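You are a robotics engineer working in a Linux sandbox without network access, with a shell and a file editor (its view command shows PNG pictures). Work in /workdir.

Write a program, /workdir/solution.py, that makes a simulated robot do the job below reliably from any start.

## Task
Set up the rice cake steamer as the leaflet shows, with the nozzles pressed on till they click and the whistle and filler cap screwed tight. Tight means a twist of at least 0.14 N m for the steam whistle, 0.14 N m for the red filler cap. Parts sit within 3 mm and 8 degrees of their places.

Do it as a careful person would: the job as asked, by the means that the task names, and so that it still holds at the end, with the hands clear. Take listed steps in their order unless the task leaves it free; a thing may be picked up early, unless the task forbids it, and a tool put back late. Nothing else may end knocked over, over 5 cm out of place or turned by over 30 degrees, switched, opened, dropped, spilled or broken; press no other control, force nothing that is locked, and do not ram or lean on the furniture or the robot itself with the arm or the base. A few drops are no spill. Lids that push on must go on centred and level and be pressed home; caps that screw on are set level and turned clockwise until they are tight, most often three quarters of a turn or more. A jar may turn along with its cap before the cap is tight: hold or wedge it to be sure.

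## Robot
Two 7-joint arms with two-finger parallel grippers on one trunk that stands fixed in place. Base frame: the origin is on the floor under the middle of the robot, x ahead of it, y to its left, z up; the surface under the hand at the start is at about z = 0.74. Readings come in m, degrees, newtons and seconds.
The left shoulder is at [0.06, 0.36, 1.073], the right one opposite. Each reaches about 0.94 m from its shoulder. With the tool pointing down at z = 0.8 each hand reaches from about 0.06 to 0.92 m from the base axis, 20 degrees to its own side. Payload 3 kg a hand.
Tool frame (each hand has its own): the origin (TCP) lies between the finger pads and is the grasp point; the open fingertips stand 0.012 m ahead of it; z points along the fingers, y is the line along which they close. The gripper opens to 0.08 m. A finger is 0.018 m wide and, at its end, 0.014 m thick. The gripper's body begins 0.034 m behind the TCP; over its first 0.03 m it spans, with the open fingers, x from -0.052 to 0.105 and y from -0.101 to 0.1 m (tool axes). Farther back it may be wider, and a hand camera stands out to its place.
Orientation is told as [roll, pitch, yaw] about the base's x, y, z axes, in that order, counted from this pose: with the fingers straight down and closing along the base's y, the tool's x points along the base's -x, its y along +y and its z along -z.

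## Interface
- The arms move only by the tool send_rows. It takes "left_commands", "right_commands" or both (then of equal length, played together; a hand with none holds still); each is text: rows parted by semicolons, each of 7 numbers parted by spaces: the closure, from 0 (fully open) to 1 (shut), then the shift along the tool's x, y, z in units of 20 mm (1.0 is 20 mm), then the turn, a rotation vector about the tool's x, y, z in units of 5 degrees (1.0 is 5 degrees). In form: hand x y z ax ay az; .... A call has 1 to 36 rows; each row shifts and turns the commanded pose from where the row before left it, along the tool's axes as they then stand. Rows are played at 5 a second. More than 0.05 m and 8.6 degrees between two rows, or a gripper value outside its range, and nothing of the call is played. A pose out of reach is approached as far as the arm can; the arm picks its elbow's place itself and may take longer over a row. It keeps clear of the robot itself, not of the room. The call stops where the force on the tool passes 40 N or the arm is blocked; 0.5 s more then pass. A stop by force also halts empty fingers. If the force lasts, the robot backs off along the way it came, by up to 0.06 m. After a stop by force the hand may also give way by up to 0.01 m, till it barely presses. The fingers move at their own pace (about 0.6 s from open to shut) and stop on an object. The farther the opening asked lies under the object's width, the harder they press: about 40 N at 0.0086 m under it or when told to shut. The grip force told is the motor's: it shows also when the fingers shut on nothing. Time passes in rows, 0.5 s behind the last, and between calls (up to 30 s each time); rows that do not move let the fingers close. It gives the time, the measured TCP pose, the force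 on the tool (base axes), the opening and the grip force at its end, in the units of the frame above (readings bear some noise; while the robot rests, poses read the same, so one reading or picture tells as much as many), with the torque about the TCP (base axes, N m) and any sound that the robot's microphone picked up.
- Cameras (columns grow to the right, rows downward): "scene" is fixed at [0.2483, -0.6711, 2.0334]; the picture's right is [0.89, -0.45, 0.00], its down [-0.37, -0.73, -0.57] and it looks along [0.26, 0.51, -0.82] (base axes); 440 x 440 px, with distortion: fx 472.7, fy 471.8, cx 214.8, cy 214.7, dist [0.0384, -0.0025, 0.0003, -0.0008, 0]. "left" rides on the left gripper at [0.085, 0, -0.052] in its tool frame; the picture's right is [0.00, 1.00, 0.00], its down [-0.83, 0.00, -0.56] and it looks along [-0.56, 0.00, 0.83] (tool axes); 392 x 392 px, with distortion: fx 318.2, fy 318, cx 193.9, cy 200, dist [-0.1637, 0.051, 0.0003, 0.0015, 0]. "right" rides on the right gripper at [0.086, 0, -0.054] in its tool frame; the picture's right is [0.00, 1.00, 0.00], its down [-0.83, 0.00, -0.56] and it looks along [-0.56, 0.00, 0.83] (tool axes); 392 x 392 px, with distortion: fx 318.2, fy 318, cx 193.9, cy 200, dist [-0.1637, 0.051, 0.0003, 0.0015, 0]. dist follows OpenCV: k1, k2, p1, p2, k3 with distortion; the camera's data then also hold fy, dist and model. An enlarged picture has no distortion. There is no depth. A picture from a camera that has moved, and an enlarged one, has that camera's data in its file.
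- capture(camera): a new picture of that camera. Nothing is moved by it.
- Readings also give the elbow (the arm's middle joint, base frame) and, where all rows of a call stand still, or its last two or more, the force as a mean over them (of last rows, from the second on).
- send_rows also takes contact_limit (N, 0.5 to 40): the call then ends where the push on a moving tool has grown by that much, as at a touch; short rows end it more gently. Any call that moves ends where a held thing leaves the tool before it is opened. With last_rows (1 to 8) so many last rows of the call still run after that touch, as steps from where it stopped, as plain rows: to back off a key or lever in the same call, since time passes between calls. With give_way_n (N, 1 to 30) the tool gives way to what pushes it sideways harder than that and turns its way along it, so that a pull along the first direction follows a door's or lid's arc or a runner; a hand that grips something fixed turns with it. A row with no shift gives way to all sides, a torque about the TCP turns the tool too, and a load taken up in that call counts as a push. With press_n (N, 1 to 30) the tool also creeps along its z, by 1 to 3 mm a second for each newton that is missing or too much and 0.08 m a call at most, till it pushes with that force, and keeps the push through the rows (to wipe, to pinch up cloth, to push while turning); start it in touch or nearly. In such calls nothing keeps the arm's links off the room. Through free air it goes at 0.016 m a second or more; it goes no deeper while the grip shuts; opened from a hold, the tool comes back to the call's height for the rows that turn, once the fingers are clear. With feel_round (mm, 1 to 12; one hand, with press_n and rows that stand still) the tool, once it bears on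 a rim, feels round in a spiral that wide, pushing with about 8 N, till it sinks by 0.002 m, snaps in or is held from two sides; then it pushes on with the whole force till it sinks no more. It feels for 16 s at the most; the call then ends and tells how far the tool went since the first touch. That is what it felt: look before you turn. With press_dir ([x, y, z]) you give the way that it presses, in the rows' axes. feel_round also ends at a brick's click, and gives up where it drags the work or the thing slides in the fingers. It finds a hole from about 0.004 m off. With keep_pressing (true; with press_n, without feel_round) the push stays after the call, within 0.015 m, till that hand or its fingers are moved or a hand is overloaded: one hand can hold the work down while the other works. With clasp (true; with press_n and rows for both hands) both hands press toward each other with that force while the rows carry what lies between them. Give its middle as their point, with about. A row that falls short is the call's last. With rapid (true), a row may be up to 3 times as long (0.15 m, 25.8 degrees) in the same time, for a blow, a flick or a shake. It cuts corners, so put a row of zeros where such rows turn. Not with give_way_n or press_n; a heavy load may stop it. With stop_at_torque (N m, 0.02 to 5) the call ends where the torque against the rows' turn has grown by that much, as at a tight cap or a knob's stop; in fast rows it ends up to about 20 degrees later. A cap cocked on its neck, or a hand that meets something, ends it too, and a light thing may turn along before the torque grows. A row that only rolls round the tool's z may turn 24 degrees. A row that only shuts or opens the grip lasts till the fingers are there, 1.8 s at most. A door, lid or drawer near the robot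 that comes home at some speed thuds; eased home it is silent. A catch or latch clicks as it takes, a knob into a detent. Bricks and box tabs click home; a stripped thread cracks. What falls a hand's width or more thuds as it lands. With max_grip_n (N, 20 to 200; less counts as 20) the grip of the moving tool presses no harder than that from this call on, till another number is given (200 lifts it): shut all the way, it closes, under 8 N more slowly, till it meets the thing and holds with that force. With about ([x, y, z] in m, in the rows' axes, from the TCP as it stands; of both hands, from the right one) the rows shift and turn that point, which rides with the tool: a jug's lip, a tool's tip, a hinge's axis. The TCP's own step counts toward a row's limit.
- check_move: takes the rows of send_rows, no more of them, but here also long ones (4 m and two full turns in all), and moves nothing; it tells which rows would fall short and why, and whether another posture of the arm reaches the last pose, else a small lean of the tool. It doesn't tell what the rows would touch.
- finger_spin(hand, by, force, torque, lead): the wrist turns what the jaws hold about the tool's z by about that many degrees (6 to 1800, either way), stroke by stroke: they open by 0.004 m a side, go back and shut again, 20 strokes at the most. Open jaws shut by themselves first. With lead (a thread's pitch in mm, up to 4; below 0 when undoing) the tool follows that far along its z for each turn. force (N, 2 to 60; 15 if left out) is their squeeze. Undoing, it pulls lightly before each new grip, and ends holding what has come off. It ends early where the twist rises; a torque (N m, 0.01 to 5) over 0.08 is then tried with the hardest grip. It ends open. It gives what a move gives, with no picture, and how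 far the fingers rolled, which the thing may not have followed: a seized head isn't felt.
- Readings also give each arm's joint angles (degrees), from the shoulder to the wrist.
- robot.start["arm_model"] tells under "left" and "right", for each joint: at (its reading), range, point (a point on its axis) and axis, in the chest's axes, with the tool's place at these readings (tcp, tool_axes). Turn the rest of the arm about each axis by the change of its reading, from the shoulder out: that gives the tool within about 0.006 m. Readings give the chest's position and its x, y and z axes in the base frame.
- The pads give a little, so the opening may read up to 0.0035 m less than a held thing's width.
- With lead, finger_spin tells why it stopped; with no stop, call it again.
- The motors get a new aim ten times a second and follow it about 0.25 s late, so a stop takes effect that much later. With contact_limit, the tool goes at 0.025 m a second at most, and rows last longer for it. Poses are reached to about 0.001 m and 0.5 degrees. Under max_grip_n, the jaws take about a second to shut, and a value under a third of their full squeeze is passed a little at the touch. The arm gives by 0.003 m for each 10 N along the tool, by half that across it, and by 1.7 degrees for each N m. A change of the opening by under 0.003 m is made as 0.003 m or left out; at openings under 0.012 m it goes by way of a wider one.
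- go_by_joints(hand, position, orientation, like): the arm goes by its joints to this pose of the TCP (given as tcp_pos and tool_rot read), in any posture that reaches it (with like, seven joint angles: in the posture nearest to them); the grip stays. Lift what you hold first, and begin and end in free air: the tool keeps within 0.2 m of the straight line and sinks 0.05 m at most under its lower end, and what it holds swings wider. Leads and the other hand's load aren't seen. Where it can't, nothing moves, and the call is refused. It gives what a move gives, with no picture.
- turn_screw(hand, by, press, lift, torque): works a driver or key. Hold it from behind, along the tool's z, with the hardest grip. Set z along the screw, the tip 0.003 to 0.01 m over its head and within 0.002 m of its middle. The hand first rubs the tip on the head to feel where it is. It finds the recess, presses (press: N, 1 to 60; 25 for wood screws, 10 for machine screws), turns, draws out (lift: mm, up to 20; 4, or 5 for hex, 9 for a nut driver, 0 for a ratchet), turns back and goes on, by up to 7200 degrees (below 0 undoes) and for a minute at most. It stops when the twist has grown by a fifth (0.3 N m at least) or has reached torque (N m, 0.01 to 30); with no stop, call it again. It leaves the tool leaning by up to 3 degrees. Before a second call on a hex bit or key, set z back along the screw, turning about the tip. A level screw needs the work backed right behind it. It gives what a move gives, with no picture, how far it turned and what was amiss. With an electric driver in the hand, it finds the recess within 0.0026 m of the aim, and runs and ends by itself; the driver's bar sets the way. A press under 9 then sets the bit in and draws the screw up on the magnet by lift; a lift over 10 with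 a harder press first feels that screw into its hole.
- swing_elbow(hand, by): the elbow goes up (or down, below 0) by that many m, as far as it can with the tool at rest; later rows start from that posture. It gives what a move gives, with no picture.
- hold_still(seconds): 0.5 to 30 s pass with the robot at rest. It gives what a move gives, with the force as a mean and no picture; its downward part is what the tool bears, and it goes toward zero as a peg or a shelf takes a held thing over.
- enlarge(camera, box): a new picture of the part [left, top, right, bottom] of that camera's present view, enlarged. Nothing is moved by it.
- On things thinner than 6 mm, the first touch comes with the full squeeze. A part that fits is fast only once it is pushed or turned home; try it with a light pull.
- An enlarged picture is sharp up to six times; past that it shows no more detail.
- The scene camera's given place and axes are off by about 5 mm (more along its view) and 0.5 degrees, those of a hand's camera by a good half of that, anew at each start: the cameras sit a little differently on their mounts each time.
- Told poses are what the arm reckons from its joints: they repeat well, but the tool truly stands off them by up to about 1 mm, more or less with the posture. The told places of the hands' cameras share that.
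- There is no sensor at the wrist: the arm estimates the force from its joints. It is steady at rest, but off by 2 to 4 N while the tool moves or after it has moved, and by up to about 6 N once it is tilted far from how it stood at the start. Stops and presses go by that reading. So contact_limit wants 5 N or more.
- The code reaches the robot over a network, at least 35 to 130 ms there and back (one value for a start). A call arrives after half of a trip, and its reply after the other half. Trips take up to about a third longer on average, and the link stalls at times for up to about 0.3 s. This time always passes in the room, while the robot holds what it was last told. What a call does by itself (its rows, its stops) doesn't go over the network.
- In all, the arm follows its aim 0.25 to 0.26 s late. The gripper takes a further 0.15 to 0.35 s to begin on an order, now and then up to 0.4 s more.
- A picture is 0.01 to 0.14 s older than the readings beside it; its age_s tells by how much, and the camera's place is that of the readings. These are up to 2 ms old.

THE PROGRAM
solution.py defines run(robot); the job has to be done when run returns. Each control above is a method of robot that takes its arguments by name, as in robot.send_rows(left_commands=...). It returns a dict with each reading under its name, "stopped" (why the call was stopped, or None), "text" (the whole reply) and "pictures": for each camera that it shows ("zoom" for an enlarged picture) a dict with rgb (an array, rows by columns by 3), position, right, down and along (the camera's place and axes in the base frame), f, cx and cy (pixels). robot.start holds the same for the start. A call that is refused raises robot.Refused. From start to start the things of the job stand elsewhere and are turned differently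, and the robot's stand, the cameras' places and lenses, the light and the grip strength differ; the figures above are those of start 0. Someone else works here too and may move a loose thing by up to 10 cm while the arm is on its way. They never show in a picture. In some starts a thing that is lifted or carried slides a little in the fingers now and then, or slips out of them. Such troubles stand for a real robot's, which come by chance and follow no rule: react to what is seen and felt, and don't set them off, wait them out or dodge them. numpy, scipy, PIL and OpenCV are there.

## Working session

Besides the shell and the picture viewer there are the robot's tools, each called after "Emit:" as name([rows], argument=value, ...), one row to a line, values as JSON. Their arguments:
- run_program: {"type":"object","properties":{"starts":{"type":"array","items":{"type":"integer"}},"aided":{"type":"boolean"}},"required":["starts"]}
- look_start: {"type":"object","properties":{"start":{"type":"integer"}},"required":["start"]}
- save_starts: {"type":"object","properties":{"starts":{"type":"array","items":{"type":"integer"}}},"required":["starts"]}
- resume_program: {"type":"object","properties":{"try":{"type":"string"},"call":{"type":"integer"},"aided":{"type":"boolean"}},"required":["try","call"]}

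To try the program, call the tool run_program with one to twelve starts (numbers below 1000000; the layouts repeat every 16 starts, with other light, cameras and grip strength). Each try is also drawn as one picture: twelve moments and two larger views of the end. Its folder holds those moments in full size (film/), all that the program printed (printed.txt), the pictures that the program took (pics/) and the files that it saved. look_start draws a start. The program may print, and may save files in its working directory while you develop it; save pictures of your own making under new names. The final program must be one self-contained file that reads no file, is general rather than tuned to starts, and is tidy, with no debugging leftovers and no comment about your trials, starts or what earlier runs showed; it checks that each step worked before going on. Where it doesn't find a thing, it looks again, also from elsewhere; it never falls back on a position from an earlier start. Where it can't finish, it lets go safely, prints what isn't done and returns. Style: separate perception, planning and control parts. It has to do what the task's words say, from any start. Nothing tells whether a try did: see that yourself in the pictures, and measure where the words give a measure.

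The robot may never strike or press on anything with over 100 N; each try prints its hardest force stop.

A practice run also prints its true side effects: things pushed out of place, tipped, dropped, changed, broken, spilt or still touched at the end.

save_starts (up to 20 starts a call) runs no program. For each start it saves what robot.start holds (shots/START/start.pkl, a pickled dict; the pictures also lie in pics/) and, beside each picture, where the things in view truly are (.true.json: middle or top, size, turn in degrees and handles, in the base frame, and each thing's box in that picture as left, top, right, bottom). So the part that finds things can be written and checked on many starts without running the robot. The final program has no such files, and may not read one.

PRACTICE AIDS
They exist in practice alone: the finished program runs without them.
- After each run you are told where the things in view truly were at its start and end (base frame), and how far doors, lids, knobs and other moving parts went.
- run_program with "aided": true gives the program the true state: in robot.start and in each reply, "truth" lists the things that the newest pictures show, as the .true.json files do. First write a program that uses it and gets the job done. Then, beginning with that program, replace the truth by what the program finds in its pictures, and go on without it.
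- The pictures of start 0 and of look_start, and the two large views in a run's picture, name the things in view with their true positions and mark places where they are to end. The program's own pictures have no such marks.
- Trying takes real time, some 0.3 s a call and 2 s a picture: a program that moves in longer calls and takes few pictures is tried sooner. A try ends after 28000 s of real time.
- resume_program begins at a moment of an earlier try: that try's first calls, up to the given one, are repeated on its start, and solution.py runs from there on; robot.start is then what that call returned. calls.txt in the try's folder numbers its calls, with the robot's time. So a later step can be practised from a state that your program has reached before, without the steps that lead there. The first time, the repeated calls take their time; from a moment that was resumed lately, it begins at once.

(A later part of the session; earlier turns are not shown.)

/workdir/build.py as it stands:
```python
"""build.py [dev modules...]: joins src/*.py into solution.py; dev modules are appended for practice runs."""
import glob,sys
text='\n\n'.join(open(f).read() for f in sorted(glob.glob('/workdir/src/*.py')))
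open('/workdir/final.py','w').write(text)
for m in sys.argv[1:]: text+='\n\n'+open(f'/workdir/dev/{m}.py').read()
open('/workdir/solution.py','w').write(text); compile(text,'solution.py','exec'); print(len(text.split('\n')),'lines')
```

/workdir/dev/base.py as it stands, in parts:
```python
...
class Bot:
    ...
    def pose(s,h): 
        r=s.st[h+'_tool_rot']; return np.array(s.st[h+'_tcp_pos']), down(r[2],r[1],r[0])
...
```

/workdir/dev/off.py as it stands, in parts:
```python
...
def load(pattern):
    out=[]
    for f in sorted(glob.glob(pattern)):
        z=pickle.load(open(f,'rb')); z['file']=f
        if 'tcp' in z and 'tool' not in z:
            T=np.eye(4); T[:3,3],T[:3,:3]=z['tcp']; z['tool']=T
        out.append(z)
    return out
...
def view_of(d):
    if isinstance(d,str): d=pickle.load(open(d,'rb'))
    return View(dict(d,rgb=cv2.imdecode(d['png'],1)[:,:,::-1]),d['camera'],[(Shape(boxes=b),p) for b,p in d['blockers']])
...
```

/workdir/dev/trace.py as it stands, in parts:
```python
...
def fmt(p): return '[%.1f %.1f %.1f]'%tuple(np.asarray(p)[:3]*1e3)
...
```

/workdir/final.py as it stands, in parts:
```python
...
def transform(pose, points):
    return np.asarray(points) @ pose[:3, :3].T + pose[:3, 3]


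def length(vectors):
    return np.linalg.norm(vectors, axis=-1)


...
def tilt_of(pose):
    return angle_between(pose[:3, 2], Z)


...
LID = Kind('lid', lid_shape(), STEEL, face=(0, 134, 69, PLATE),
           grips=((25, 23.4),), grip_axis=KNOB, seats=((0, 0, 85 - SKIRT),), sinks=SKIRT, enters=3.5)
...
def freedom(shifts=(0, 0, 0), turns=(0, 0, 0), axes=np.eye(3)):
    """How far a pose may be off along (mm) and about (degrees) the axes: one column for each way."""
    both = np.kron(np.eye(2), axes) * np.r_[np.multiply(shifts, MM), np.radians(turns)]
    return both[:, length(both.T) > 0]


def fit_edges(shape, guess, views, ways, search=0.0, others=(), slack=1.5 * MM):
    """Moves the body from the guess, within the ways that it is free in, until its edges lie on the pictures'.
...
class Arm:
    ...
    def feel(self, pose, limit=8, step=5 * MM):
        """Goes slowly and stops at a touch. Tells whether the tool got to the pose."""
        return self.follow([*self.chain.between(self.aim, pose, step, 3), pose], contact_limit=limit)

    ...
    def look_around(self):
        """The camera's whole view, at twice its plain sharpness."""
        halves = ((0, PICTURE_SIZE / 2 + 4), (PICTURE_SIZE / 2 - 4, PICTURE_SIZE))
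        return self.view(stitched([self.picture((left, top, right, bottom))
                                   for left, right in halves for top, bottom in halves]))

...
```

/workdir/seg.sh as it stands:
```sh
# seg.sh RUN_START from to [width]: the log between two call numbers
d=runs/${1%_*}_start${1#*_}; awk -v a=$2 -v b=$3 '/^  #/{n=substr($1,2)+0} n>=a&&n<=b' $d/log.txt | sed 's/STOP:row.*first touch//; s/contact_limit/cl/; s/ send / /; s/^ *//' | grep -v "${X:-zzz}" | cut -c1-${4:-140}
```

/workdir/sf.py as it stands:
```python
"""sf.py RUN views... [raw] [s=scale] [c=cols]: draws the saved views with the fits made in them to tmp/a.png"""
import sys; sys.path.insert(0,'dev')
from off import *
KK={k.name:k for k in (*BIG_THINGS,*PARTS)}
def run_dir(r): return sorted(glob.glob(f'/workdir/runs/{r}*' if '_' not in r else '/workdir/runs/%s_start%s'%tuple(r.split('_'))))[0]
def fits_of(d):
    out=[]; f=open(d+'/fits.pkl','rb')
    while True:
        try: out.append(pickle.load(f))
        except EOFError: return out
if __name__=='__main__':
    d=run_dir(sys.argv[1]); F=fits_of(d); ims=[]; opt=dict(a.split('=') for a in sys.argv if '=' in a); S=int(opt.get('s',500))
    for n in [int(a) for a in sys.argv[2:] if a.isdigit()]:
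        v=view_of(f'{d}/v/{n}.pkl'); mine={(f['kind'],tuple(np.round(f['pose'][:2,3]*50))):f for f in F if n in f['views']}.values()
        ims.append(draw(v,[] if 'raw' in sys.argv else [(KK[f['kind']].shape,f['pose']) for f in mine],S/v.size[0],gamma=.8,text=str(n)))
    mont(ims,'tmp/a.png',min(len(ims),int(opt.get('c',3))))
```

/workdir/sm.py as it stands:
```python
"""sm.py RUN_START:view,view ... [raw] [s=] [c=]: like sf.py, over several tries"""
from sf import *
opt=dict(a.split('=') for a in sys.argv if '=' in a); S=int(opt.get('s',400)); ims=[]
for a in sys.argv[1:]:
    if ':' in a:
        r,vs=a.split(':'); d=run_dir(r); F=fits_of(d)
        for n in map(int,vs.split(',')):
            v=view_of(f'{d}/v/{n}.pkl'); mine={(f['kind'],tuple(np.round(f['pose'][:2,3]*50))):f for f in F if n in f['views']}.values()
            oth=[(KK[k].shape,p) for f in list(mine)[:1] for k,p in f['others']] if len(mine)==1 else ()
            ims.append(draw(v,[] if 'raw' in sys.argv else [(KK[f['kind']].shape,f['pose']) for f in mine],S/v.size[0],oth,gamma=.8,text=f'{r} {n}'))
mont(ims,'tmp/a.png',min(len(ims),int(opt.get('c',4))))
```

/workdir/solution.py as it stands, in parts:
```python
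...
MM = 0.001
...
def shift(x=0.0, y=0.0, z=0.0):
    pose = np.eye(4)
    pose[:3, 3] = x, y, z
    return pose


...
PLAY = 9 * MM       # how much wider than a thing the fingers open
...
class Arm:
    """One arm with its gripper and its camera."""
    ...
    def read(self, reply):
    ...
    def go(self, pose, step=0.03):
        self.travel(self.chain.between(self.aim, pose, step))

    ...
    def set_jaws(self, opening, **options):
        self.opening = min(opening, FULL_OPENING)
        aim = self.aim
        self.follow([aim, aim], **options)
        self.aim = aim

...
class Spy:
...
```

View /workdir/tmp/a.png

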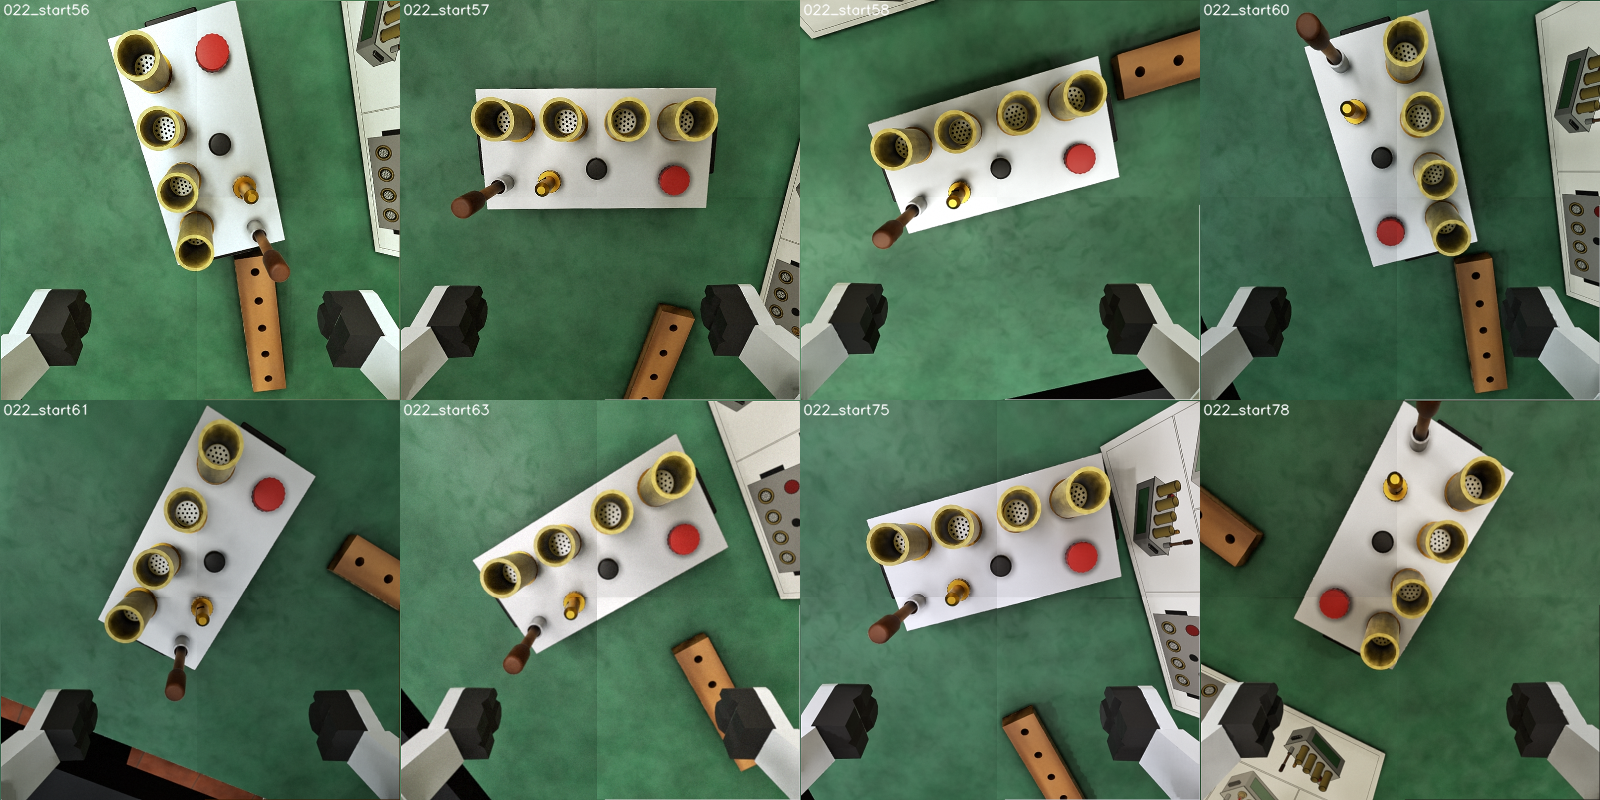

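```bash
cd /workdir && grep -n -E 'locate lid|TROUBLE|PLAN whis|seated (check|review True)|SURVEY' runs/022_start60/log.txt | head -60 | cut -c1-170; echo ====; bash seg.sh 022_78 546 556 170; echo ===; for s in 57 78; do grep -E 'pusher' runs/022_start$s/log.txt | tail -16 | grep -v 'locate\|REVIEW'| cut -c1-150; echo; done
```

```text
20:SURVEY 1 8 missing [] changed []
34:    locate lid [13] s0.87 n253 [0.1 0.3 0.9](-0.2 0.0 -0.2)
37:    locate lid [14] s0.77 n105 [-0.3 -0.3 0.1](0.0 -0.1 -0.1)
38:    locate lid [13, 14] s0.83 n354 [-0.1 -0.1 0.1](-0.1 0.0 -0.0)
52:    locate lid [17] s0.85 n254 [0.1 -0.2 0.6](0.1 0.4 -0.2)
112:    locate lid [32] s0.88 n186 [-0.8 1.2 1.9](0.1 -0.6 0.6)
120:    seated check_seat False filler cap [33] s0.76 n157 [-3.5 0.7 2.4](3.5 4.8 0.0)
121:TROUBLE do the filler cap does not sit where it should
140:    locate lid [34, 35, 36, 37, 38, 39, 40, 41] s0.33 n1407 [-8.0 0.2 0.8](0.1 -0.3 0.9)
141:SURVEY 34 41 missing ['filler cap'] changed ['boiler [598.0 112.8 783.3] t0', 'lid [598.1 112.8 837.5] t0']
144:    locate lid [42] s0.70 n467 [0.3 -0.5 4.4](-0.4 2.0 -0.1)
145:    seated review True filler cap [43] s0.77 n132 [1.7 -1.9 3.7](-0.8 3.0 -0.0)
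155:    locate lid [34, 35, 36, 37, 38, 39, 40, 41] s0.68 n1233 [0.8 0.6 3.2](-0.1 1.5 0.2)
156:SURVEY 34 41 missing [] changed []
208:    locate lid [52] s0.70 n159 [0.1 0.5 1.8](-0.2 1.2 0.7)
209:    seated check_seat True filler cap [53] s0.86 n145 [-0.7 2.0 5.7](0.9 0.8 0.0)
214:PLAN whistle [744.6 -41.3 750.3] t96 set down left lean15 op52 c19.0/34.6
236:PLAN whistle [356.2 -82.6 770.1] t0 mount left lean0 op24 c1.6/3.2
250:    locate lid [63] s0.31 n202 [2.4 0.4 -0.1](0.1 -0.2 0.3)
251:TROUBLE do the lid is not where it was
276:    locate lid [65, 66, 67, 68, 69, 70, 71, 72] s0.50 n1248 [2.7 -0.0 3.0](0.1 0.5 -0.6)
277:SURVEY 65 72 missing [] changed []
280:    locate lid [73] s0.74 n420 [0.3 -0.4 4.8](-0.3 1.9 -0.3)
292:PLAN whistle [430.6 -119.9 770.1] t0 mount left lean0 op24 c1.4/3.0
306:    locate lid [84] s0.50 n209 [0.6 0.8 1.9](0.3 0.8 -0.9)
307:TROUBLE do the lid is not where it was
332:    locate lid [86, 87, 88, 89, 90, 91, 92, 93] s0.62 n1237 [0.9 0.3 2.6](0.1 1.3 0.1)
333:SURVEY 86 93 missing [] changed []
336:    locate lid [94] s0.75 n420 [0.8 0.4 4.3](-0.3 1.6 0.1)
357:    locate lid [86, 87, 88, 89, 90, 91, 92, 93, 101, 102, 103, 104, 105, 106, 107, 108] s0.62 n1871 [0.7 -0.1 2.9](-0.1 1.6 0.2)
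358:SURVEY 86 108 missing [] changed []
361:    locate lid [109] s0.75 n420 [0.5 -0.3 4.4](-0.3 2.0 -0.0)
373:PLAN whistle [421.4 -119.9 770.1] t0 mount left lean0 op24 c1.4/3.0
387:    locate lid [120] s0.47 n153 [0.3 -0.6 0.5](0.1 0.2 -0.3)
388:TROUBLE do the lid is not where it was
413:    locate lid [122, 123, 124, 125, 126, 127, 128, 129] s0.69 n1258 [0.9 0.4 2.9](-0.0 1.3 0.2)
414:SURVEY 122 129 missing [] changed []
417:    locate lid [130] s0.77 n420 [0.8 0.1 4.9](-0.3 1.9 -0.1)
429:PLAN whistle [420.5 -120.2 770.1] t0 mount left lean0 op24 c1.4/3.0
443:    locate lid [141] s0.44 n203 [1.6 0.6 -0.1](0.0 0.5 0.2)
444:TROUBLE do the lid is not where it was
469:    locate lid [143, 144, 145, 146, 147, 148, 149, 150] s0.73 n1247 [0.9 0.6 3.5](0.1 2.0 0.3)
470:SURVEY 143 150 missing [] changed []
473:    locate lid [151] s0.75 n420 [0.7 0.0 4.9](-0.3 1.9 0.1)
494:    locate lid [143, 144, 145, 146, 147, 148, 149, 150, 158, 159, 160, 161, 162, 163, 164, 165] s0.70 n1883 [0.9 0.6 3.6](-0.2 2.2 0.2)
495:SURVEY 143 165 missing [] changed []
498:    locate lid [166] s0.75 n420 [0.5 0.4 4.6](-0.4 1.8 0.0)
510:PLAN whistle [421.5 -120.0 770.1] t0 mount left lean0 op24 c1.4/3.0
524:    locate lid [177] s0.76 n98 [-0.4 -0.1 2.2](-0.3 -0.1 0.0)
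536:    seated check_seat True whistle [178] s0.94 n221 [0.2 0.1 0.1](-0.0 0.0 0.0)
569:    locate lid [181] s0.82 n300 [6.4 0.8 -0.2](-0.1 0.2 1.7)
570:    seated check_seat True whistle [182] s0.99 n223 [-1.9 0.0 0.6](0.2 0.1 -90.0)
590:    locate lid [187] s1.00 n49 [0.8 -1.1 0.5](-0.1 -0.0 -0.5)
619:    locate lid [192] s1.00 n39 [0.9 -1.4 -1.0](-0.0 0.0 0.4)
646:    locate lid [197] s0.87 n54 [1.6 -1.5 -1.7](-0.0 0.2 0.5)
675:    locate lid [202] s0.68 n65 [0.7 -1.5 1.0](-0.2 0.1 0.0)
712:    seated check_seat True strainer [208] s1.00 n110 [-0.2 0.5 0.7](0.0 -0.0 -0.0)
740:    seated check_seat True strainer [214] s1.00 n120 [-0.4 -0.1 -0.4](-0.1 -0.0 0.0)
766:    seated check_seat True strainer [220] s1.00 n120 [0.5 -0.4 -1.4](0.1 0.4 0.0)
816:    seated check_seat True strainer [232] s1.00 n82 [-0.5 0.5 0.6](0.0 0.2 -0.0)
====
#547 t843 l n3 [484.5 177.2 881.8] [0.0, -14.8, -86.2] F [2.6, 2.6, -2.5] w26.1/45 
#548 t845 l n4 cl=8 [484.3 177.3 868.3] [0.0, -14.8, -86.2] F [2.3, 0.3, -1.2] w26.1/45 
#549 t846 l n3 cl=8 [484.6 177.9 861.3] [0.0, -14.8, -86.2] F [1.7, -1.5, -1.1] w26.1/45 
#550 t847 l n8 cl=6 [484.2 178.0 854.5] [-0.1, -14.8, -86.2] F [1.9, 0.1, -2.3] w26.1/45 STOP:row 5: touch
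INSERT nozzle True [-0.2 0.4 5.5](0.1 -0.1 -0.1) lean15
#551 t850 l n10 press_n=30 [484.5 178.0 846.2] [0.1, -14.8, -86.1] F [-9.7, 1.5, 29.5] w26.3/45  heard: snap
#552 t851 l n2 [484.3 178.1 846.2] [0.0, -14.8, -86.1] F [1.3, 0.3, 0.3] w26.3/45 STOP:row 2: the force on the tool passed its limit at 40 N (the readings are from after 
#553 t852 l n2 [484.3 178.2 846.3] [0.0, -14.8, -86.1] F [1.5, 1.8, 0.1] w36.1/0  stops so far: 1, the hardest at 40 N
#554 t854 l n4 [483.6 177.9 906.4] [0.0, -14.8, -86.1] F [1.2, 0.7, -1.9] w36.1/0  stops so far: 1, the hardest at 40 N
STATE 554 strainer 0 cpu 161 real 1409
#555 t858 l n8 [514.9 -64.2 917.9] [0.0, 0.2, -89.6] F [0.6, 0.8, -0.5] w36.1/0  stops so far: 1, the hardest at 40 N
#556 t860 go_b l n1 [514.6 -64.3 918.4] [0.0, 0.1, -89.6] F [1.3, 1.7, -1.7] w36.1/0  stops so far: 1, the hardest at 40 N from [ 27  24  17 110  -9  46 -40] to [ 41  23 
PLAN strainer [514.0 -64.3 748.5] t0 mount left lean0 op35 c1.4/2.8
===
    seated review False pusher [48] s0.14 n121 [0.4 3.0 -0.3](-1.0 0.3 -0.0)
STATE 659 pusher 0 cpu 97 real 1627
PLAN pusher [664.9 -359.4 802.8] t0 mount right lean0 op27 c1.4/2.9
INSERT pusher True [0.0 0.8 -0.6](-0.1 -0.0 0.1) lean1
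    seated check_seat False pusher [132] s0.90 n133 [-0.1 -1.2 -0.4](2.0 -1.0 0.0)
TROUBLE do the pusher does not sit where it should
    seated review True pusher [146] s0.96 n121 [0.2 -0.3 0.6](0.8 0.1 0.0)

INSERT pusher True [0.4 -0.1 0.4](0.0 -0.1 0.3) lean44
    seated check_seat False pusher [159] s0.84 n174 [0.4 -1.2 -0.4](-1.4 -1.4 -0.0)
TROUBLE do the pusher does not sit where it should
STATE 849 pusher 0 cpu 208 real 2005
PLAN pusher [468.7 108.9 886.7] t0 mount right lean0 op27 c1.4/2.8
INSERT pusher True [-0.1 0.1 -0.5](0.0 0.1 0.1) lean1
    seated check_seat True pusher [179] s0.89 n133 [-1.0 0.1 0.3](-0.0 0.3 -0.0)
```

```bash
cd /workdir && sed -n 44,122p runs/022_start60/log.txt | grep -v ' n2 \[.*w3[0-9]\.[0-9]/2' | sed 's/STOP:row.*first touch//; s/contact_limit/cl/; s/ send / /; s/^ *//' | cut -c1-230; python3 sm.py 022_60:17,32,42,63,177,181 c=3 s=500
```

```text
locate_held lid [16] s0.81 n108 [0.1 0.1 -0.1](0.1 -0.0 0.1)
#97 t86 l n2 [587.9 113.3 877.4] [0.5, 0.3, -92.0] F [-0.8, 0.4, -3.0] w23.4/44 
#98 t88 l n4 cl=8 [587.8 113.4 864.4] [0.5, 0.3, -92.0] F [-0.4, 0.1, -2.8] w23.4/44 
#99 t89 l n3 cl=8 [587.4 113.5 856.6] [0.5, 0.3, -92.0] F [-1.1, 0.6, -2.7] w23.4/44 
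#100 t91 l n7 cl=6 [587.8 113.5 845.8] [0.4, 0.3, -92.0] F [-0.9, 0.5, -0.9] w23.4/44 STOP:row 6: touch
INSERT lid True [0.3 -0.0 0.9](0.1 0.0 -0.2) lean0
#101 t92 l n2 [587.8 113.5 845.8] [0.4, 0.3, -92.0] F [-1.0, 0.4, 2.2] w33.4/0 
#102 t94 l n4 [587.4 113.5 905.6] [0.4, 0.3, -92.0] F [-2.0, -0.1, 1.5] w33.4/0 
locate lid [17] s0.85 n254 [0.1 -0.2 0.6](0.1 0.4 -0.2)
STATE 106 filler cap 0 cpu 21 real 161
#107 t112 l n15 [357.8 499.2 1168.1] [0.0, 9.7, 0.0] F [-1.5, -0.4, 2.4] w33.4/0 
#108 t113 go_b l n1 [358.2 499.3 1168.5] [0.1, 9.8, 0.0] F [-2.7, -0.2, -0.4] w33.4/0  from [ -3 -37 -14 136 -11  89 -13] to [-22 -35   0 136  -3  88 -22] [358.2 499.3 1168.4]
#109 t117 r n13 [818.0 -340.1 964.3] [0.0, 0.1, 0.0] F [-0.6, -0.4, -0.8] w80.0/0 
#110 t118 go_b r n1 [818.2 -340.8 964.6] [0.0, 0.0, -0.1] F [0.0, -1.4, -1.1] w80.0/0  from [-1 45  4 66 -3 68  3] to [ 1 45  0 66  0 68  1] [818.2 -339.6 964.4]
PLAN mould [819.3 -340.0 776.0] t0 set down right lean0 op47 c1.6/18.2
#115 t138 r n12 [819.3 -340.4 864.9] [-0.1, 0.1, 80.4] F [0.1, -0.7, -0.4] w80.0/0 
#116 t139 r n2 [819.3 -340.3 864.4] [-0.1, 0.1, 80.4] F [0.6, 0.1, -0.7] w47.1/0 
locate mould [19] s0.99 n329 [-0.9 0.8 -0.2](0.1 -0.1 -0.2)
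#118 t140 r n2 [818.0 -339.2 843.9] [-0.1, 0.1, 80.4] F [-0.1, -1.4, -0.4] w47.1/0 
#119 t142 r n9 cl=8 [817.9 -338.7 804.4] [-0.1, 0.1, 80.4] F [-0.1, -0.3, -0.3] w47.1/0 
locate mould [20] s0.98 n349 [-0.1 0.2 -0.0](0.1 -0.1 -3.5)
locate mould [19, 20] s0.99 n679 [-0.1 0.1 0.0](0.1 -0.0 -3.9)
#121 t143 r n2 cl=8 [817.9 -338.8 804.2] [0.0, 0.1, 80.3] F [0.0, -0.3, -0.1] w47.1/0 
#122 t145 r n2 [817.8 -338.8 804.2] [0.0, 0.1, 80.4] F [0.1, -0.5, 0.0] w38.0/44 
#123 t147 r n5 [818.2 -339.2 833.7] [0.0, 0.1, 80.4] F [1.2, -0.8, -1.6] w38.0/44 
locate_held mould [21] s0.99 n330 [0.2 -0.1 -0.0](0.1 -0.3 -0.0)
#125 t154 r n29 [320.9 80.4 831.9] [0.3, 0.4, 59.8] F [1.2, -0.7, -0.4] w38.0/44 
locate_held mould [22] s0.98 n328 [0.1 0.0 -0.0](0.1 0.0 0.0)
#127 t156 r n4 cl=8 [320.3 80.7 819.3] [0.3, 0.4, 59.9] F [-0.3, -0.3, 0.3] w38.0/44 
#128 t158 r n6 cl=6 [320.4 80.9 804.0] [-0.1, 0.3, 60.3] F [-0.9, -0.3, 0.0] w38.0/44 STOP:row 5: touch
#129 t159 r n2 [320.2 80.4 803.9] [-0.1, 0.3, 60.3] F [-1.1, -0.9, -0.4] w47.8/0 
#130 t160 r n5 [320.2 80.0 864.3] [-0.1, 0.3, 60.3] F [-0.6, -0.4, -0.7] w47.8/0 
#131 t179 r n16 [895.5 -222.6 919.8] [-8.7, -29.9, 71.8] F [0.5, -1.1, -0.3] w47.8/0 
#132 t180 go_b r n1 [895.4 -222.2 920.3] [-8.7, -29.8, 71.8] F [0.2, -1.3, -0.8] w47.8/0  from [-10  61  29  58   0  44 -68] to [  0  58  11  57  19  45 -77] [895.6 -222.2 920.1]
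PLAN strainer [895.6 -221.6 748.5] t0 set down right lean31 op38 c12.0/31.0
#137 t197 r n5 [895.7 -219.9 821.6] [-9.1, -29.7, 72.0] F [1.1, -2.7, -0.4] w47.8/0 
#138 t198 r n2 [895.6 -219.8 821.8] [-9.1, -29.7, 72.0] F [0.4, -2.1, -0.4] w38.0/0 
locate strainer [24] s0.99 n125 [0.5 0.9 0.2](0.0 -0.0 0.0)
#140 t199 r n2 [896.5 -219.1 801.4] [-9.1, -29.7, 72.0] F [1.4, -1.3, 0.2] w38.0/0 
#141 t202 r n9 cl=8 [896.4 -218.7 761.1] [-9.1, -29.7, 72.0] F [1.6, -2.3, 1.0] w38.0/0 
locate strainer [25] s0.93 n147 [-0.1 -0.4 -0.5](-0.1 0.1 -0.0)
locate strainer [24, 25] s0.95 n273 [0.4 0.7 -0.7](0.2 -0.0 -0.1)
#143 t203 r n2 cl=8 [896.4 -218.7 761.3] [-9.1, -29.7, 72.0] F [1.6, -2.3, 1.0] w38.0/0 
#144 t204 r n2 [896.4 -218.7 761.3] [-9.1, -29.7, 72.0] F [1.6, -2.2, 1.0] w24.6/44 
#145 t205 r n5 [896.6 -217.9 791.6] [-9.1, -29.7, 72.0] F [1.5, -2.6, -1.0] w24.6/44 
locate_held strainer [26] s0.98 n135 [2.5 0.5 2.6](-7.5 0.6 3.3)
#147 t212 r n25 [467.4 -240.4 786.6] [-9.2, -30.4, 153.5] F [0.6, 0.8, -0.2] w24.6/44 
locate_held strainer [27] s1.00 n132 [-0.1 -0.0 0.2](-0.0 -0.3 0.1)
#149 t213 r n3 cl=8 [467.3 -240.3 776.5] [-9.4, -29.9, 154.1] F [0.9, -0.9, 0.6] w24.6/44 
#150 t215 r n6 cl=6 [466.7 -240.2 761.2] [-9.4, -29.9, 154.1] F [0.3, -0.8, 0.1] w24.4/44 STOP:row 5: touch
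#151 t216 r n2 [467.4 -240.1 761.3] [-9.4, -29.9, 154.1] F [-0.9, -0.6, -0.4] w34.5/0 
#152 t218 r n4 [467.4 -240.7 821.6] [-9.3, -29.9, 154.1] F [0.0, -0.4, -1.1] w34.5/0 
#153 t226 r n22 [911.4 -260.2 918.1] [-0.1, -30.0, 44.9] F [0.7, -1.8, -0.5] w34.5/0 
#154 t227 go_b r n1 [911.8 -260.1 918.2] [-0.3, -30.0, 44.9] F [1.4, -1.9, 0.1] w34.5/0  from [  0  60   7  55  18  43 -53] to [ -1  60  10  55  15  43 -52] [911.4 -259.7 918.0]
PLAN filler cap [915.0 -254.6 747.1] t0 mount right lean30 op43 c7.3/11.9
#159 t232 r n4 [911.0 -258.7 818.1] [-0.2, -30.1, 44.9] F [0.7, -2.9, 1.7] w34.5/0 
#160 t234 r n2 [910.9 -258.7 818.0] [-0.2, -30.1, 44.9] F [0.6, -2.8, 1.6] w43.6/0 
locate filler cap [29] s0.92 n157 [0.8 0.9 -0.1](0.1 0.0 0.0)
#162 t235 r n2 [911.7 -257.8 797.3] [-0.2, -30.1, 44.8] F [1.1, -2.0, -0.1] w43.6/0 
#163 t237 r n9 cl=8 [911.6 -257.0 757.9] [-0.1, -30.0, 45.3] F [0.4, -2.5, -0.3] w43.6/0 
locate filler cap [30] s0.84 n170 [-0.4 -1.0 0.2](-0.1 0.2 -0.1)
locate filler cap [29, 30] s0.85 n327 [-0.0 -0.2 0.1](-0.0 0.2 0.0)
#165 t238 r n2 cl=8 [911.7 -257.2 758.0] [-0.1, -30.0, 45.3] F [0.4, -2.5, -0.3] w43.6/0 
#166 t240 r n2 [912.7 -257.6 758.2] [-0.1, -30.0, 44.9] F [0.4, -2.0, 3.0] w31.7/44 
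#167 t241 r n5 [912.3 -257.5 787.9] [-0.1, -30.0, 44.9] F [0.0, -3.1, -0.5] w31.7/44 
locate_held filler cap [31] s1.00 n125 [1.1 -0.0 -0.1](-0.2 0.1 0.1)
#169 t246 r n19 [583.7 -2.3 893.7] [-0.1, -30.4, 117.6] F [-0.3, -0.5, -0.2] w31.7/44 
locate_held filler cap [32] s0.99 n125 [0.2 -0.0 -0.1](-0.1 -0.1 0.1)
locate lid [32] s0.88 n186 [-0.8 1.2 1.9](0.1 -0.6 0.6)
#171 t248 r n4 [571.5 21.7 883.6] [-0.9, -29.7, 118.9] F [0.7, -0.4, -0.6] w31.7/44 
#172 t250 r n4 cl=8 [571.5 21.5 870.9] [-0.9, -29.7, 118.9] F [-0.8, -0.7, -0.7] w31.7/44 
#173 t251 r n3 cl=8 [571.6 21.3 862.5] [-0.9, -29.7, 118.9] F [-1.5, -1.4, -0.5] w31.7/44 
#174 t253 r n8 cl=6 [571.6 21.4 851.4] [-0.5, -29.7, 118.7] F [-0.2, 0.8, -0.2] w31.9/45 STOP:row 6: touch
INSERT filler cap True [-0.1 0.1 3.4](-0.2 0.3 0.1) lean30
#175 t254 r n2 [571.6 20.9 851.6] [-1.0, -29.7, 118.9] F [0.9, 0.9, 1.2] w41.5/0 
#176 t255 r n4 [570.9 21.0 911.3] [-1.1, -29.7, 119.0] F [0.2, -0.8, -0.4] w41.7/0 
seated check_seat False filler cap [33] s0.76 n157 [-3.5 0.7 2.4](3.5 4.8 0.0)
TROUBLE do the filler cap does not sit where it should
#178 t257 r n5 [571.6 20.7 970.9] [-1.1, -29.6, 119.0] F [0.2, -0.5, -0.9] w41.7/0 
```

View /workdir/tmp/a.png

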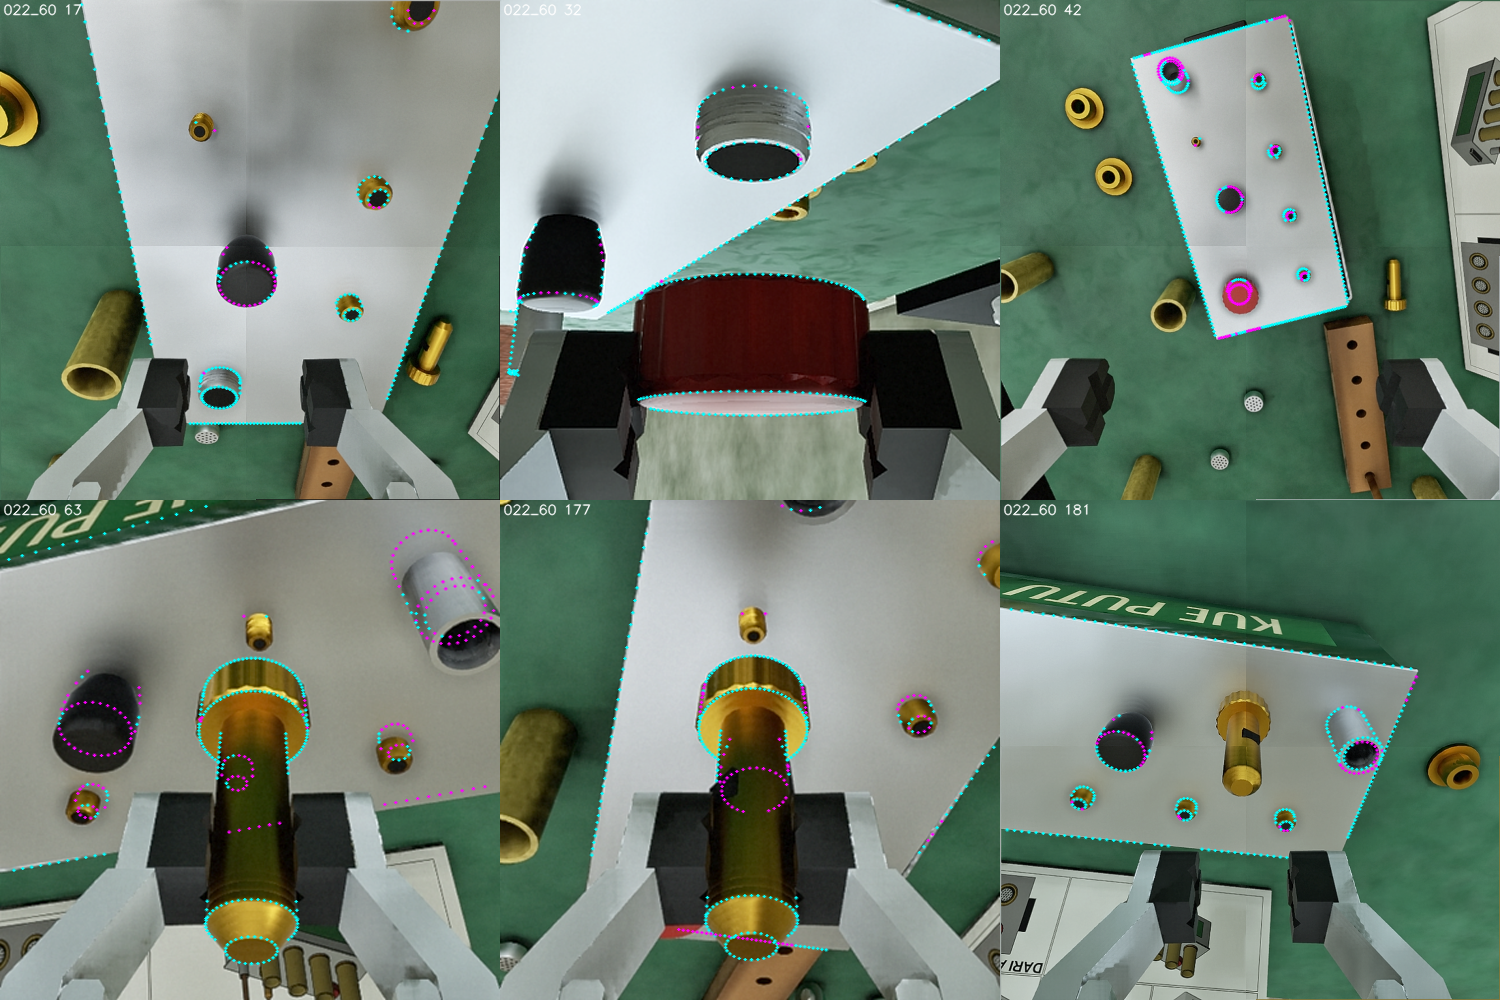

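```bash
cd /workdir; sed -n 170,182p runs/022_start60/calls.txt | cut -c1-200; cp solution.py tmp/solution_keep.py; cat > dev/probe60.py <<'EOF'
def run(robot):
    def show(tag):
        r=robot.capture(camera='right')
        print(tag,r['right_tcp_pos'],r['right_gripper_width'],[(t['name'][8:],t.get('middle')) for t in r.get('truth',[]) if 'lid' in t['name'] or 'cap' in t['name'] or 'boiler' in t['name']])
    start=pickle.load(open('/workdir/runs/022_start60/v/start.pkl','rb')); now=robot.start
    spy=Spy(robot); spy.start=start
    arm=Arm(spy,'right'); arm.read(now); arm.aim=arm.pose; arm.opening=0
    show('begin'); arm.set_jaws(arm.width+PLAY+MM); show('open')
    for i in range(5):
        arm.go(shift(z=0.004 if i<3 else .02)@arm.aim,0.02); show('up%d'%i)
EOF
python3 build.py trace probe60
```

```text
170 246.6 s enlarge
171 248.4 s send_rows
172 249.7 s send_rows
173 250.9 s send_rows
174 252.7 s send_rows
175 254.0 s send_rows
176 255.3 s send_rows
177 255.4 s enlarge
178 257.0 s send_rows
179 261.7 s send_rows
180 263.3 s go_by_joints
181 264.3 s send_rows
182 265.1 s go_by_joints
2263 lines
```

Emit:
resume_program(try="022_start60", call=174, aided=true)

```text
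start 60: the program crashed; ended at 253 s after 1 calls; force stops 0; side effects: putu lid is still touched; putu cap is still touched; picture: runs/023_start60/film.png
truly, at the start (base frame, m): steamer boiler middle [0.606, 0.113, 0.782], turned -92.0 degrees; steamer lid middle [0.85, 0.439, 0.76], turned 170.0 degrees; cake strainer middle [0.538, -0.161, 0.748], turned -35.0 degrees; bamboo mould middle [0.483, 0.005, 0.776], turned 17.0 degrees; cake strainer middle [0.896, -0.221, 0.748], turned 136.0 degrees; bamboo mould middle [0.818, -0.34, 0.776], turned 174.0 degrees; cake strainer middle [0.726, -0.248, 0.753], turned -141.0 degrees; bamboo mould middle [0.363, -0.238, 0.776], turned 178.0 degrees; cake strainer middle [0.796, -0.257, 0.748], turned 155.0 degrees; bamboo mould middle [0.746, -0.365, 0.776], turned -23.0 degrees; cake pusher middle [0.667, -0.302, 0.803], turned -93.0 degrees; steam nozzle middle [0.632, 0.356, 0.749], turned 62.0 degrees; steam nozzle middle [0.448, 0.161, 0.749], turned -68.0 degrees; steam nozzle middle [0.485, 0.533, 0.749], turned 162.0 degrees; steam nozzle middle [0.44, 0.239, 0.749], turned 51.0 degrees; steam whistle middle [0.743, -0.041, 0.75], turned 81.0 degrees
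truly, at the end (base frame, m): steamer boiler middle [0.605, 0.113, 0.782], turned -88.0 degrees; steamer lid middle [0.602, 0.114, 0.844], turned 91.0 degrees; cake strainer middle [0.538, -0.161, 0.748], turned -35.0 degrees; bamboo mould middle [0.483, 0.005, 0.776], turned 17.0 degrees; cake strainer middle [0.47, -0.241, 0.748], turned -142.0 degrees; bamboo mould middle [0.32, 0.079, 0.776], turned 154.0 degrees; cake strainer middle [0.726, -0.248, 0.753], turned -141.0 degrees; bamboo mould middle [0.363, -0.238, 0.776], turned 178.0 degrees; cake strainer middle [0.796, -0.257, 0.748], turned 155.0 degrees; bamboo mould middle [0.746, -0.365, 0.776], turned -23.0 degrees; cake pusher middle [0.667, -0.302, 0.803], turned -93.0 degrees; steam nozzle middle [0.632, 0.356, 0.749], turned 62.0 degrees; steam nozzle middle [0.448, 0.161, 0.749], turned -68.0 degrees; steam nozzle middle [0.44, 0.239, 0.749], turned 51.0 degrees; steam whistle middle [0.743, -0.041, 0.75], turned 81.0 degrees; red filler cap middle [0.57, 0.024, 0.847], turned -107.0 degrees
Traceback (most recent call last):
  File "solution.py", line 2260, in run
    show('begin'); arm.set_jaws(arm.width+PLAY+MM); show('open')
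    ~~~~^^^^^^^^^
  File "solution.py", line 2256, in show
    print(tag,r['right_tcp_pos'],r['right_gripper_width'],[(t['name'][8:],t.get('middle')) for t in r.get('truth',[]) if 'lid' in t['name'] or 'cap' in t['name'] or 'boiler' in t['name']])
              ~^^^^^^^^^^^^^^^^^
KeyError: 'right_tcp_pos'
```

```bash
cd /workdir && cat > dev/probe60.py <<'EOF'
def run(robot):
    def show(tag):
        r=robot.capture(camera='scene')
        print(tag,fmt(arm.pose[:3,3]),'w%.1f'%(arm.width*1e3),arm.force,[(t['name'][8:],t.get('middle')) for t in r.get('truth',[]) if 'lid' in t['name'] or 'cap' in t['name']])
        arm.look_around() if tag in('begin','d5','d9') else 0
    start=pickle.load(open('/workdir/runs/022_start60/v/start.pkl','rb')); now=robot.start
    spy=Spy(robot); spy.start=start
    arm=Arm(spy,'right'); arm.read(now); arm.aim=arm.pose; arm.opening=0
    show('begin')
    for i in range(10):
        ok=arm.feel(shift(z=-.0015)@arm.aim,6); show('d%d'%i)
EOF
python3 build.py trace probe60
```

```text
2264 lines
```

Emit:
resume_program(try="022_start60", call=173, aided=true)

```text
start 60: the program ran to its end; ended at 262 s after 33 calls; force stops 0; side effects: putu cap is still touched; picture: runs/024_start60/film.png
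truly, at the start (base frame, m): steamer boiler middle [0.606, 0.113, 0.782], turned -92.0 degrees; steamer lid middle [0.85, 0.439, 0.76], turned 170.0 degrees; cake strainer middle [0.538, -0.161, 0.748], turned -35.0 degrees; bamboo mould middle [0.483, 0.005, 0.776], turned 17.0 degrees; cake strainer middle [0.896, -0.221, 0.748], turned 136.0 degrees; bamboo mould middle [0.818, -0.34, 0.776], turned 174.0 degrees; cake strainer middle [0.726, -0.248, 0.753], turned -141.0 degrees; bamboo mould middle [0.363, -0.238, 0.776], turned 178.0 degrees; cake strainer middle [0.796, -0.257, 0.748], turned 155.0 degrees; bamboo mould middle [0.746, -0.365, 0.776], turned -23.0 degrees; cake pusher middle [0.667, -0.302, 0.803], turned -93.0 degrees; steam nozzle middle [0.632, 0.356, 0.749], turned 62.0 degrees; steam nozzle middle [0.448, 0.161, 0.749], turned -68.0 degrees; steam nozzle middle [0.485, 0.533, 0.749], turned 162.0 degrees; steam nozzle middle [0.44, 0.239, 0.749], turned 51.0 degrees; steam whistle middle [0.743, -0.041, 0.75], turned 81.0 degrees
truly, at the end (base frame, m): steamer boiler middle [0.606, 0.113, 0.782], turned -92.0 degrees; steamer lid middle [0.605, 0.113, 0.837], turned 88.0 degrees; cake strainer middle [0.538, -0.161, 0.748], turned -35.0 degrees; bamboo mould middle [0.483, 0.005, 0.776], turned 17.0 degrees; cake strainer middle [0.47, -0.241, 0.748], turned -142.0 degrees; bamboo mould middle [0.32, 0.079, 0.776], turned 154.0 degrees; cake strainer middle [0.726, -0.248, 0.753], turned -141.0 degrees; bamboo mould middle [0.363, -0.238, 0.776], turned 178.0 degrees; cake strainer middle [0.796, -0.257, 0.748], turned 155.0 degrees; bamboo mould middle [0.746, -0.365, 0.776], turned -23.0 degrees; cake pusher middle [0.667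, -0.302, 0.803], turned -93.0 degrees; steam nozzle middle [0.632, 0.356, 0.749], turned 62.0 degrees; steam nozzle middle [0.448, 0.161, 0.749], turned -68.0 degrees; steam nozzle middle [0.44, 0.239, 0.749], turned 51.0 degrees; steam whistle middle [0.743, -0.041, 0.75], turned 81.0 degrees; red filler cap middle [0.569, 0.025, 0.839], turned -113.0 degrees
begin [571.4 21.2 862.5] w31.7 [-1.5 -1.4 -0.5] [('lid', None), ('er cap', None)]
d0 [571.8 21.2 861.6] w31.7 [-1.7 -1.8 -0.7] [('lid', None), ('er cap', None)]
d1 [571.6 21.2 859.6] w31.7 [-1.3 -0.3 -0.9] [('lid', None), ('er cap', None)]
d2 [571.4 21.2 858.5] w31.7 [-0.9 -0.2  0.1] [('lid', None), ('er cap', None)]
d3 [571.5 21.3 857.1] w31.7 [ 0.4 -0.5 -0.2] [('lid', None), ('er cap', None)]
d4 [571.8 21.0 855.6] w31.7 [-0.1 -0.4  0.3] [('lid', None), ('er cap', None)]
d5 [571.8 21.0 853.9] w31.7 [-0.6 -0.4  0.8] [('lid', None), ('er cap', None)]
d6 [571.8 21.0 852.4] w31.7 [-1.1 -0.3 -0.5] [('lid', None), ('er cap', None)]
d7 [570.9 21.0 851.2] w31.7 [ 1.7 -0.5 -0.8] [('lid', None), ('er cap', None)]
d8 [570.9 21.4 851.3] w31.7 [ 1.  -0.1 -0.7] [('lid', None), ('er cap', None)]
d9 [570.9 21.4 851.2] w31.7 [1.5 1.1 1. ] [('lid', None), ('er cap', None)]
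```

View /workdir/runs/023_start60/film.png

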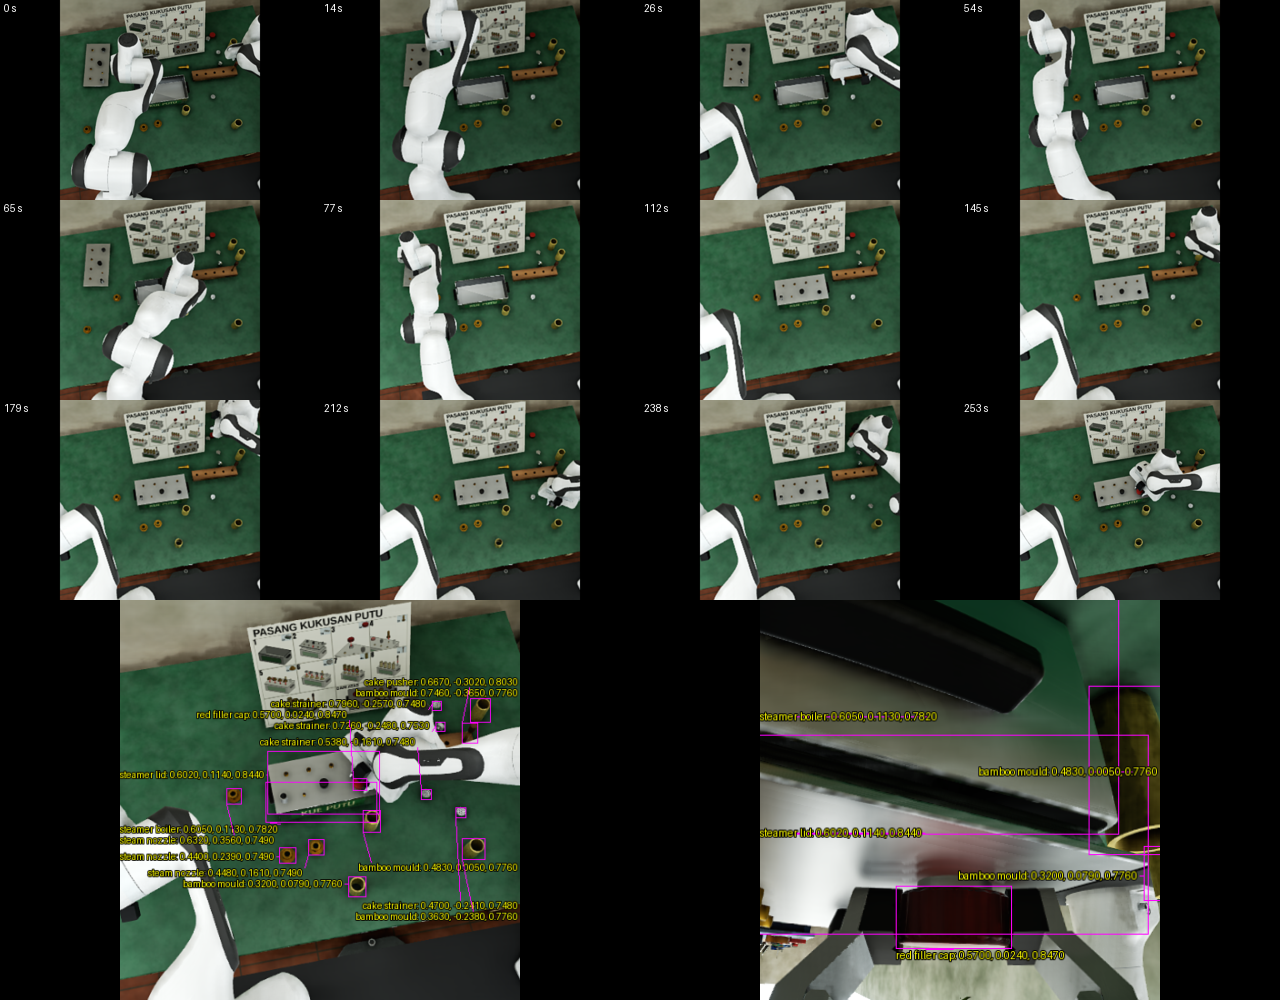

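```bash
cd /workdir && cat > t32.py <<'EOF'
from sf import *
rows=[]; pus=[]
for d in sorted(glob.glob('runs/01[789]*')+glob.glob('runs/02[012]*')):
    for f in fits_of(d):
        if f['fn']=='locate' and f['kind']=='lid' and len(f['views'])==1:
            v=view_of(f"{d}/v/{f['views'][0]}.pkl")
            if v.size[0]<600 or not 1.12<v.eye[2]<1.2 or length(v.eye[:2]-f['pose'][:2,3])>.06: continue
            oth=[(KK[k].shape,p) for k,p in f['others']]
            g=fit_edges(LID.shape,f['pose'],[v],freedom((3,3,3),(3,3,1)),0,oth,3*MM)
            rows.append((d[5:],f['views'][0],(f['pose']-f['guess'])[2,3]*1e3,tilt_of(f['pose']),f['support'],(g.pose-f['guess'])[2,3]*1e3,tilt_of(g.pose),g.support))
        if f['fn']=='seated' and f['kind']=='pusher' and f['support']>.6:
            top=transform(f['pose']-f['guess'],[0,0,.118])[:2]
            pus.append((length(top)*1e3,tilt_of(f['pose']),d[5:],f['caller'],f['views'][0]))
print(len(rows))
for r in sorted(rows,key=lambda r:-r[3])[:16]: print('%s %d z%.1f t%.1f s%.2f | z%.1f t%.1f s%.2f'%r)
ok=np.array([r[2:] for r in rows if r[3]<1.2]); print(ok.min(0),ok.max(0))
print(len(pus))
for p in sorted(pus,reverse=True):
    if p[0]>2.8 or p[1]>1.6: print('top %.1f tilt %.1f %s %s %d'%p)
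EOF
python3 t32.py
```

```text
193
022_start60 109 z4.4 t2.0 s0.75 | z4.6 t3.4 s0.77
022_start60 42 z4.4 t2.0 s0.70 | z4.8 t3.4 s0.77
022_start60 130 z4.9 t2.0 s0.77 | z5.2 t3.2 s0.78
022_start60 151 z4.9 t1.9 s0.75 | z5.1 t3.3 s0.78
022_start60 73 z4.9 t1.9 s0.74 | z5.1 t3.3 s0.77
022_start60 166 z4.7 t1.8 s0.75 | z4.9 t3.3 s0.79
022_start60 94 z4.3 t1.7 s0.75 | z4.6 t3.3 s0.81
019_start36 183 z-0.7 t0.5 s0.89 | z-0.8 t0.5 s0.89
020_start34 295 z-0.5 t0.4 s0.84 | z-0.6 t0.6 s0.84
017_start37 130 z-0.3 t0.4 s0.86 | z-0.2 t0.7 s0.88
020_start34 397 z-0.5 t0.4 s0.84 | z-0.6 t0.5 s0.84
018_start36 26 z-0.6 t0.4 s0.87 | z-0.5 t0.3 s0.87
019_start34 163 z-0.3 t0.4 s0.82 | z-0.3 t0.4 s0.82
020_start34 431 z-0.3 t0.4 s0.84 | z-0.4 t0.5 s0.85
020_start34 380 z-0.7 t0.4 s0.86 | z-0.7 t0.5 s0.87
020_start45 240 z0.1 t0.4 s0.89 | z-0.0 t0.5 s0.88
[-1.607  0.003  0.774 -1.564  0.036  0.773] [1.201 0.471 0.968 1.206 0.668 0.971]
84
top 6.4 tilt 3.1 018_start41 review- 151
top 6.4 tilt 2.4 019_start45 check_seat- 274
top 6.2 tilt 2.5 017_start47 review- 175
top 6.2 tilt 2.3 017_start47 review- 222
top 6.1 tilt 2.4 017_start47 review- 160
top 6.1 tilt 2.5 017_start47 review- 191
top 6.0 tilt 2.2 017_start47 review- 207
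top 6.0 tilt 2.4 017_start47 review- 146
top 5.6 tilt 0.2 019_start45 review- 288
top 5.4 tilt 2.2 017_start47 review- 237
top 4.0 tilt 2.0 018_start41 check_seat- 137
top 3.5 tilt 2.0 022_start57 check_seat- 132
top 3.3 tilt 1.7 018_start35 review+ 117
top 2.8 tilt 0.9 018_start35 check_seat+ 111
top 2.4 tilt 1.9 021_start50 check_seat- 111
top 2.3 tilt 2.2 017_start47 check_seat+ 140
top 1.5 tilt 1.8 021_start54 check_seat+ 129
top 1.1 tilt 2.1 022_start78 check_seat- 159
top 0.6 tilt 2.6 019_start32 check_seat- 157
```

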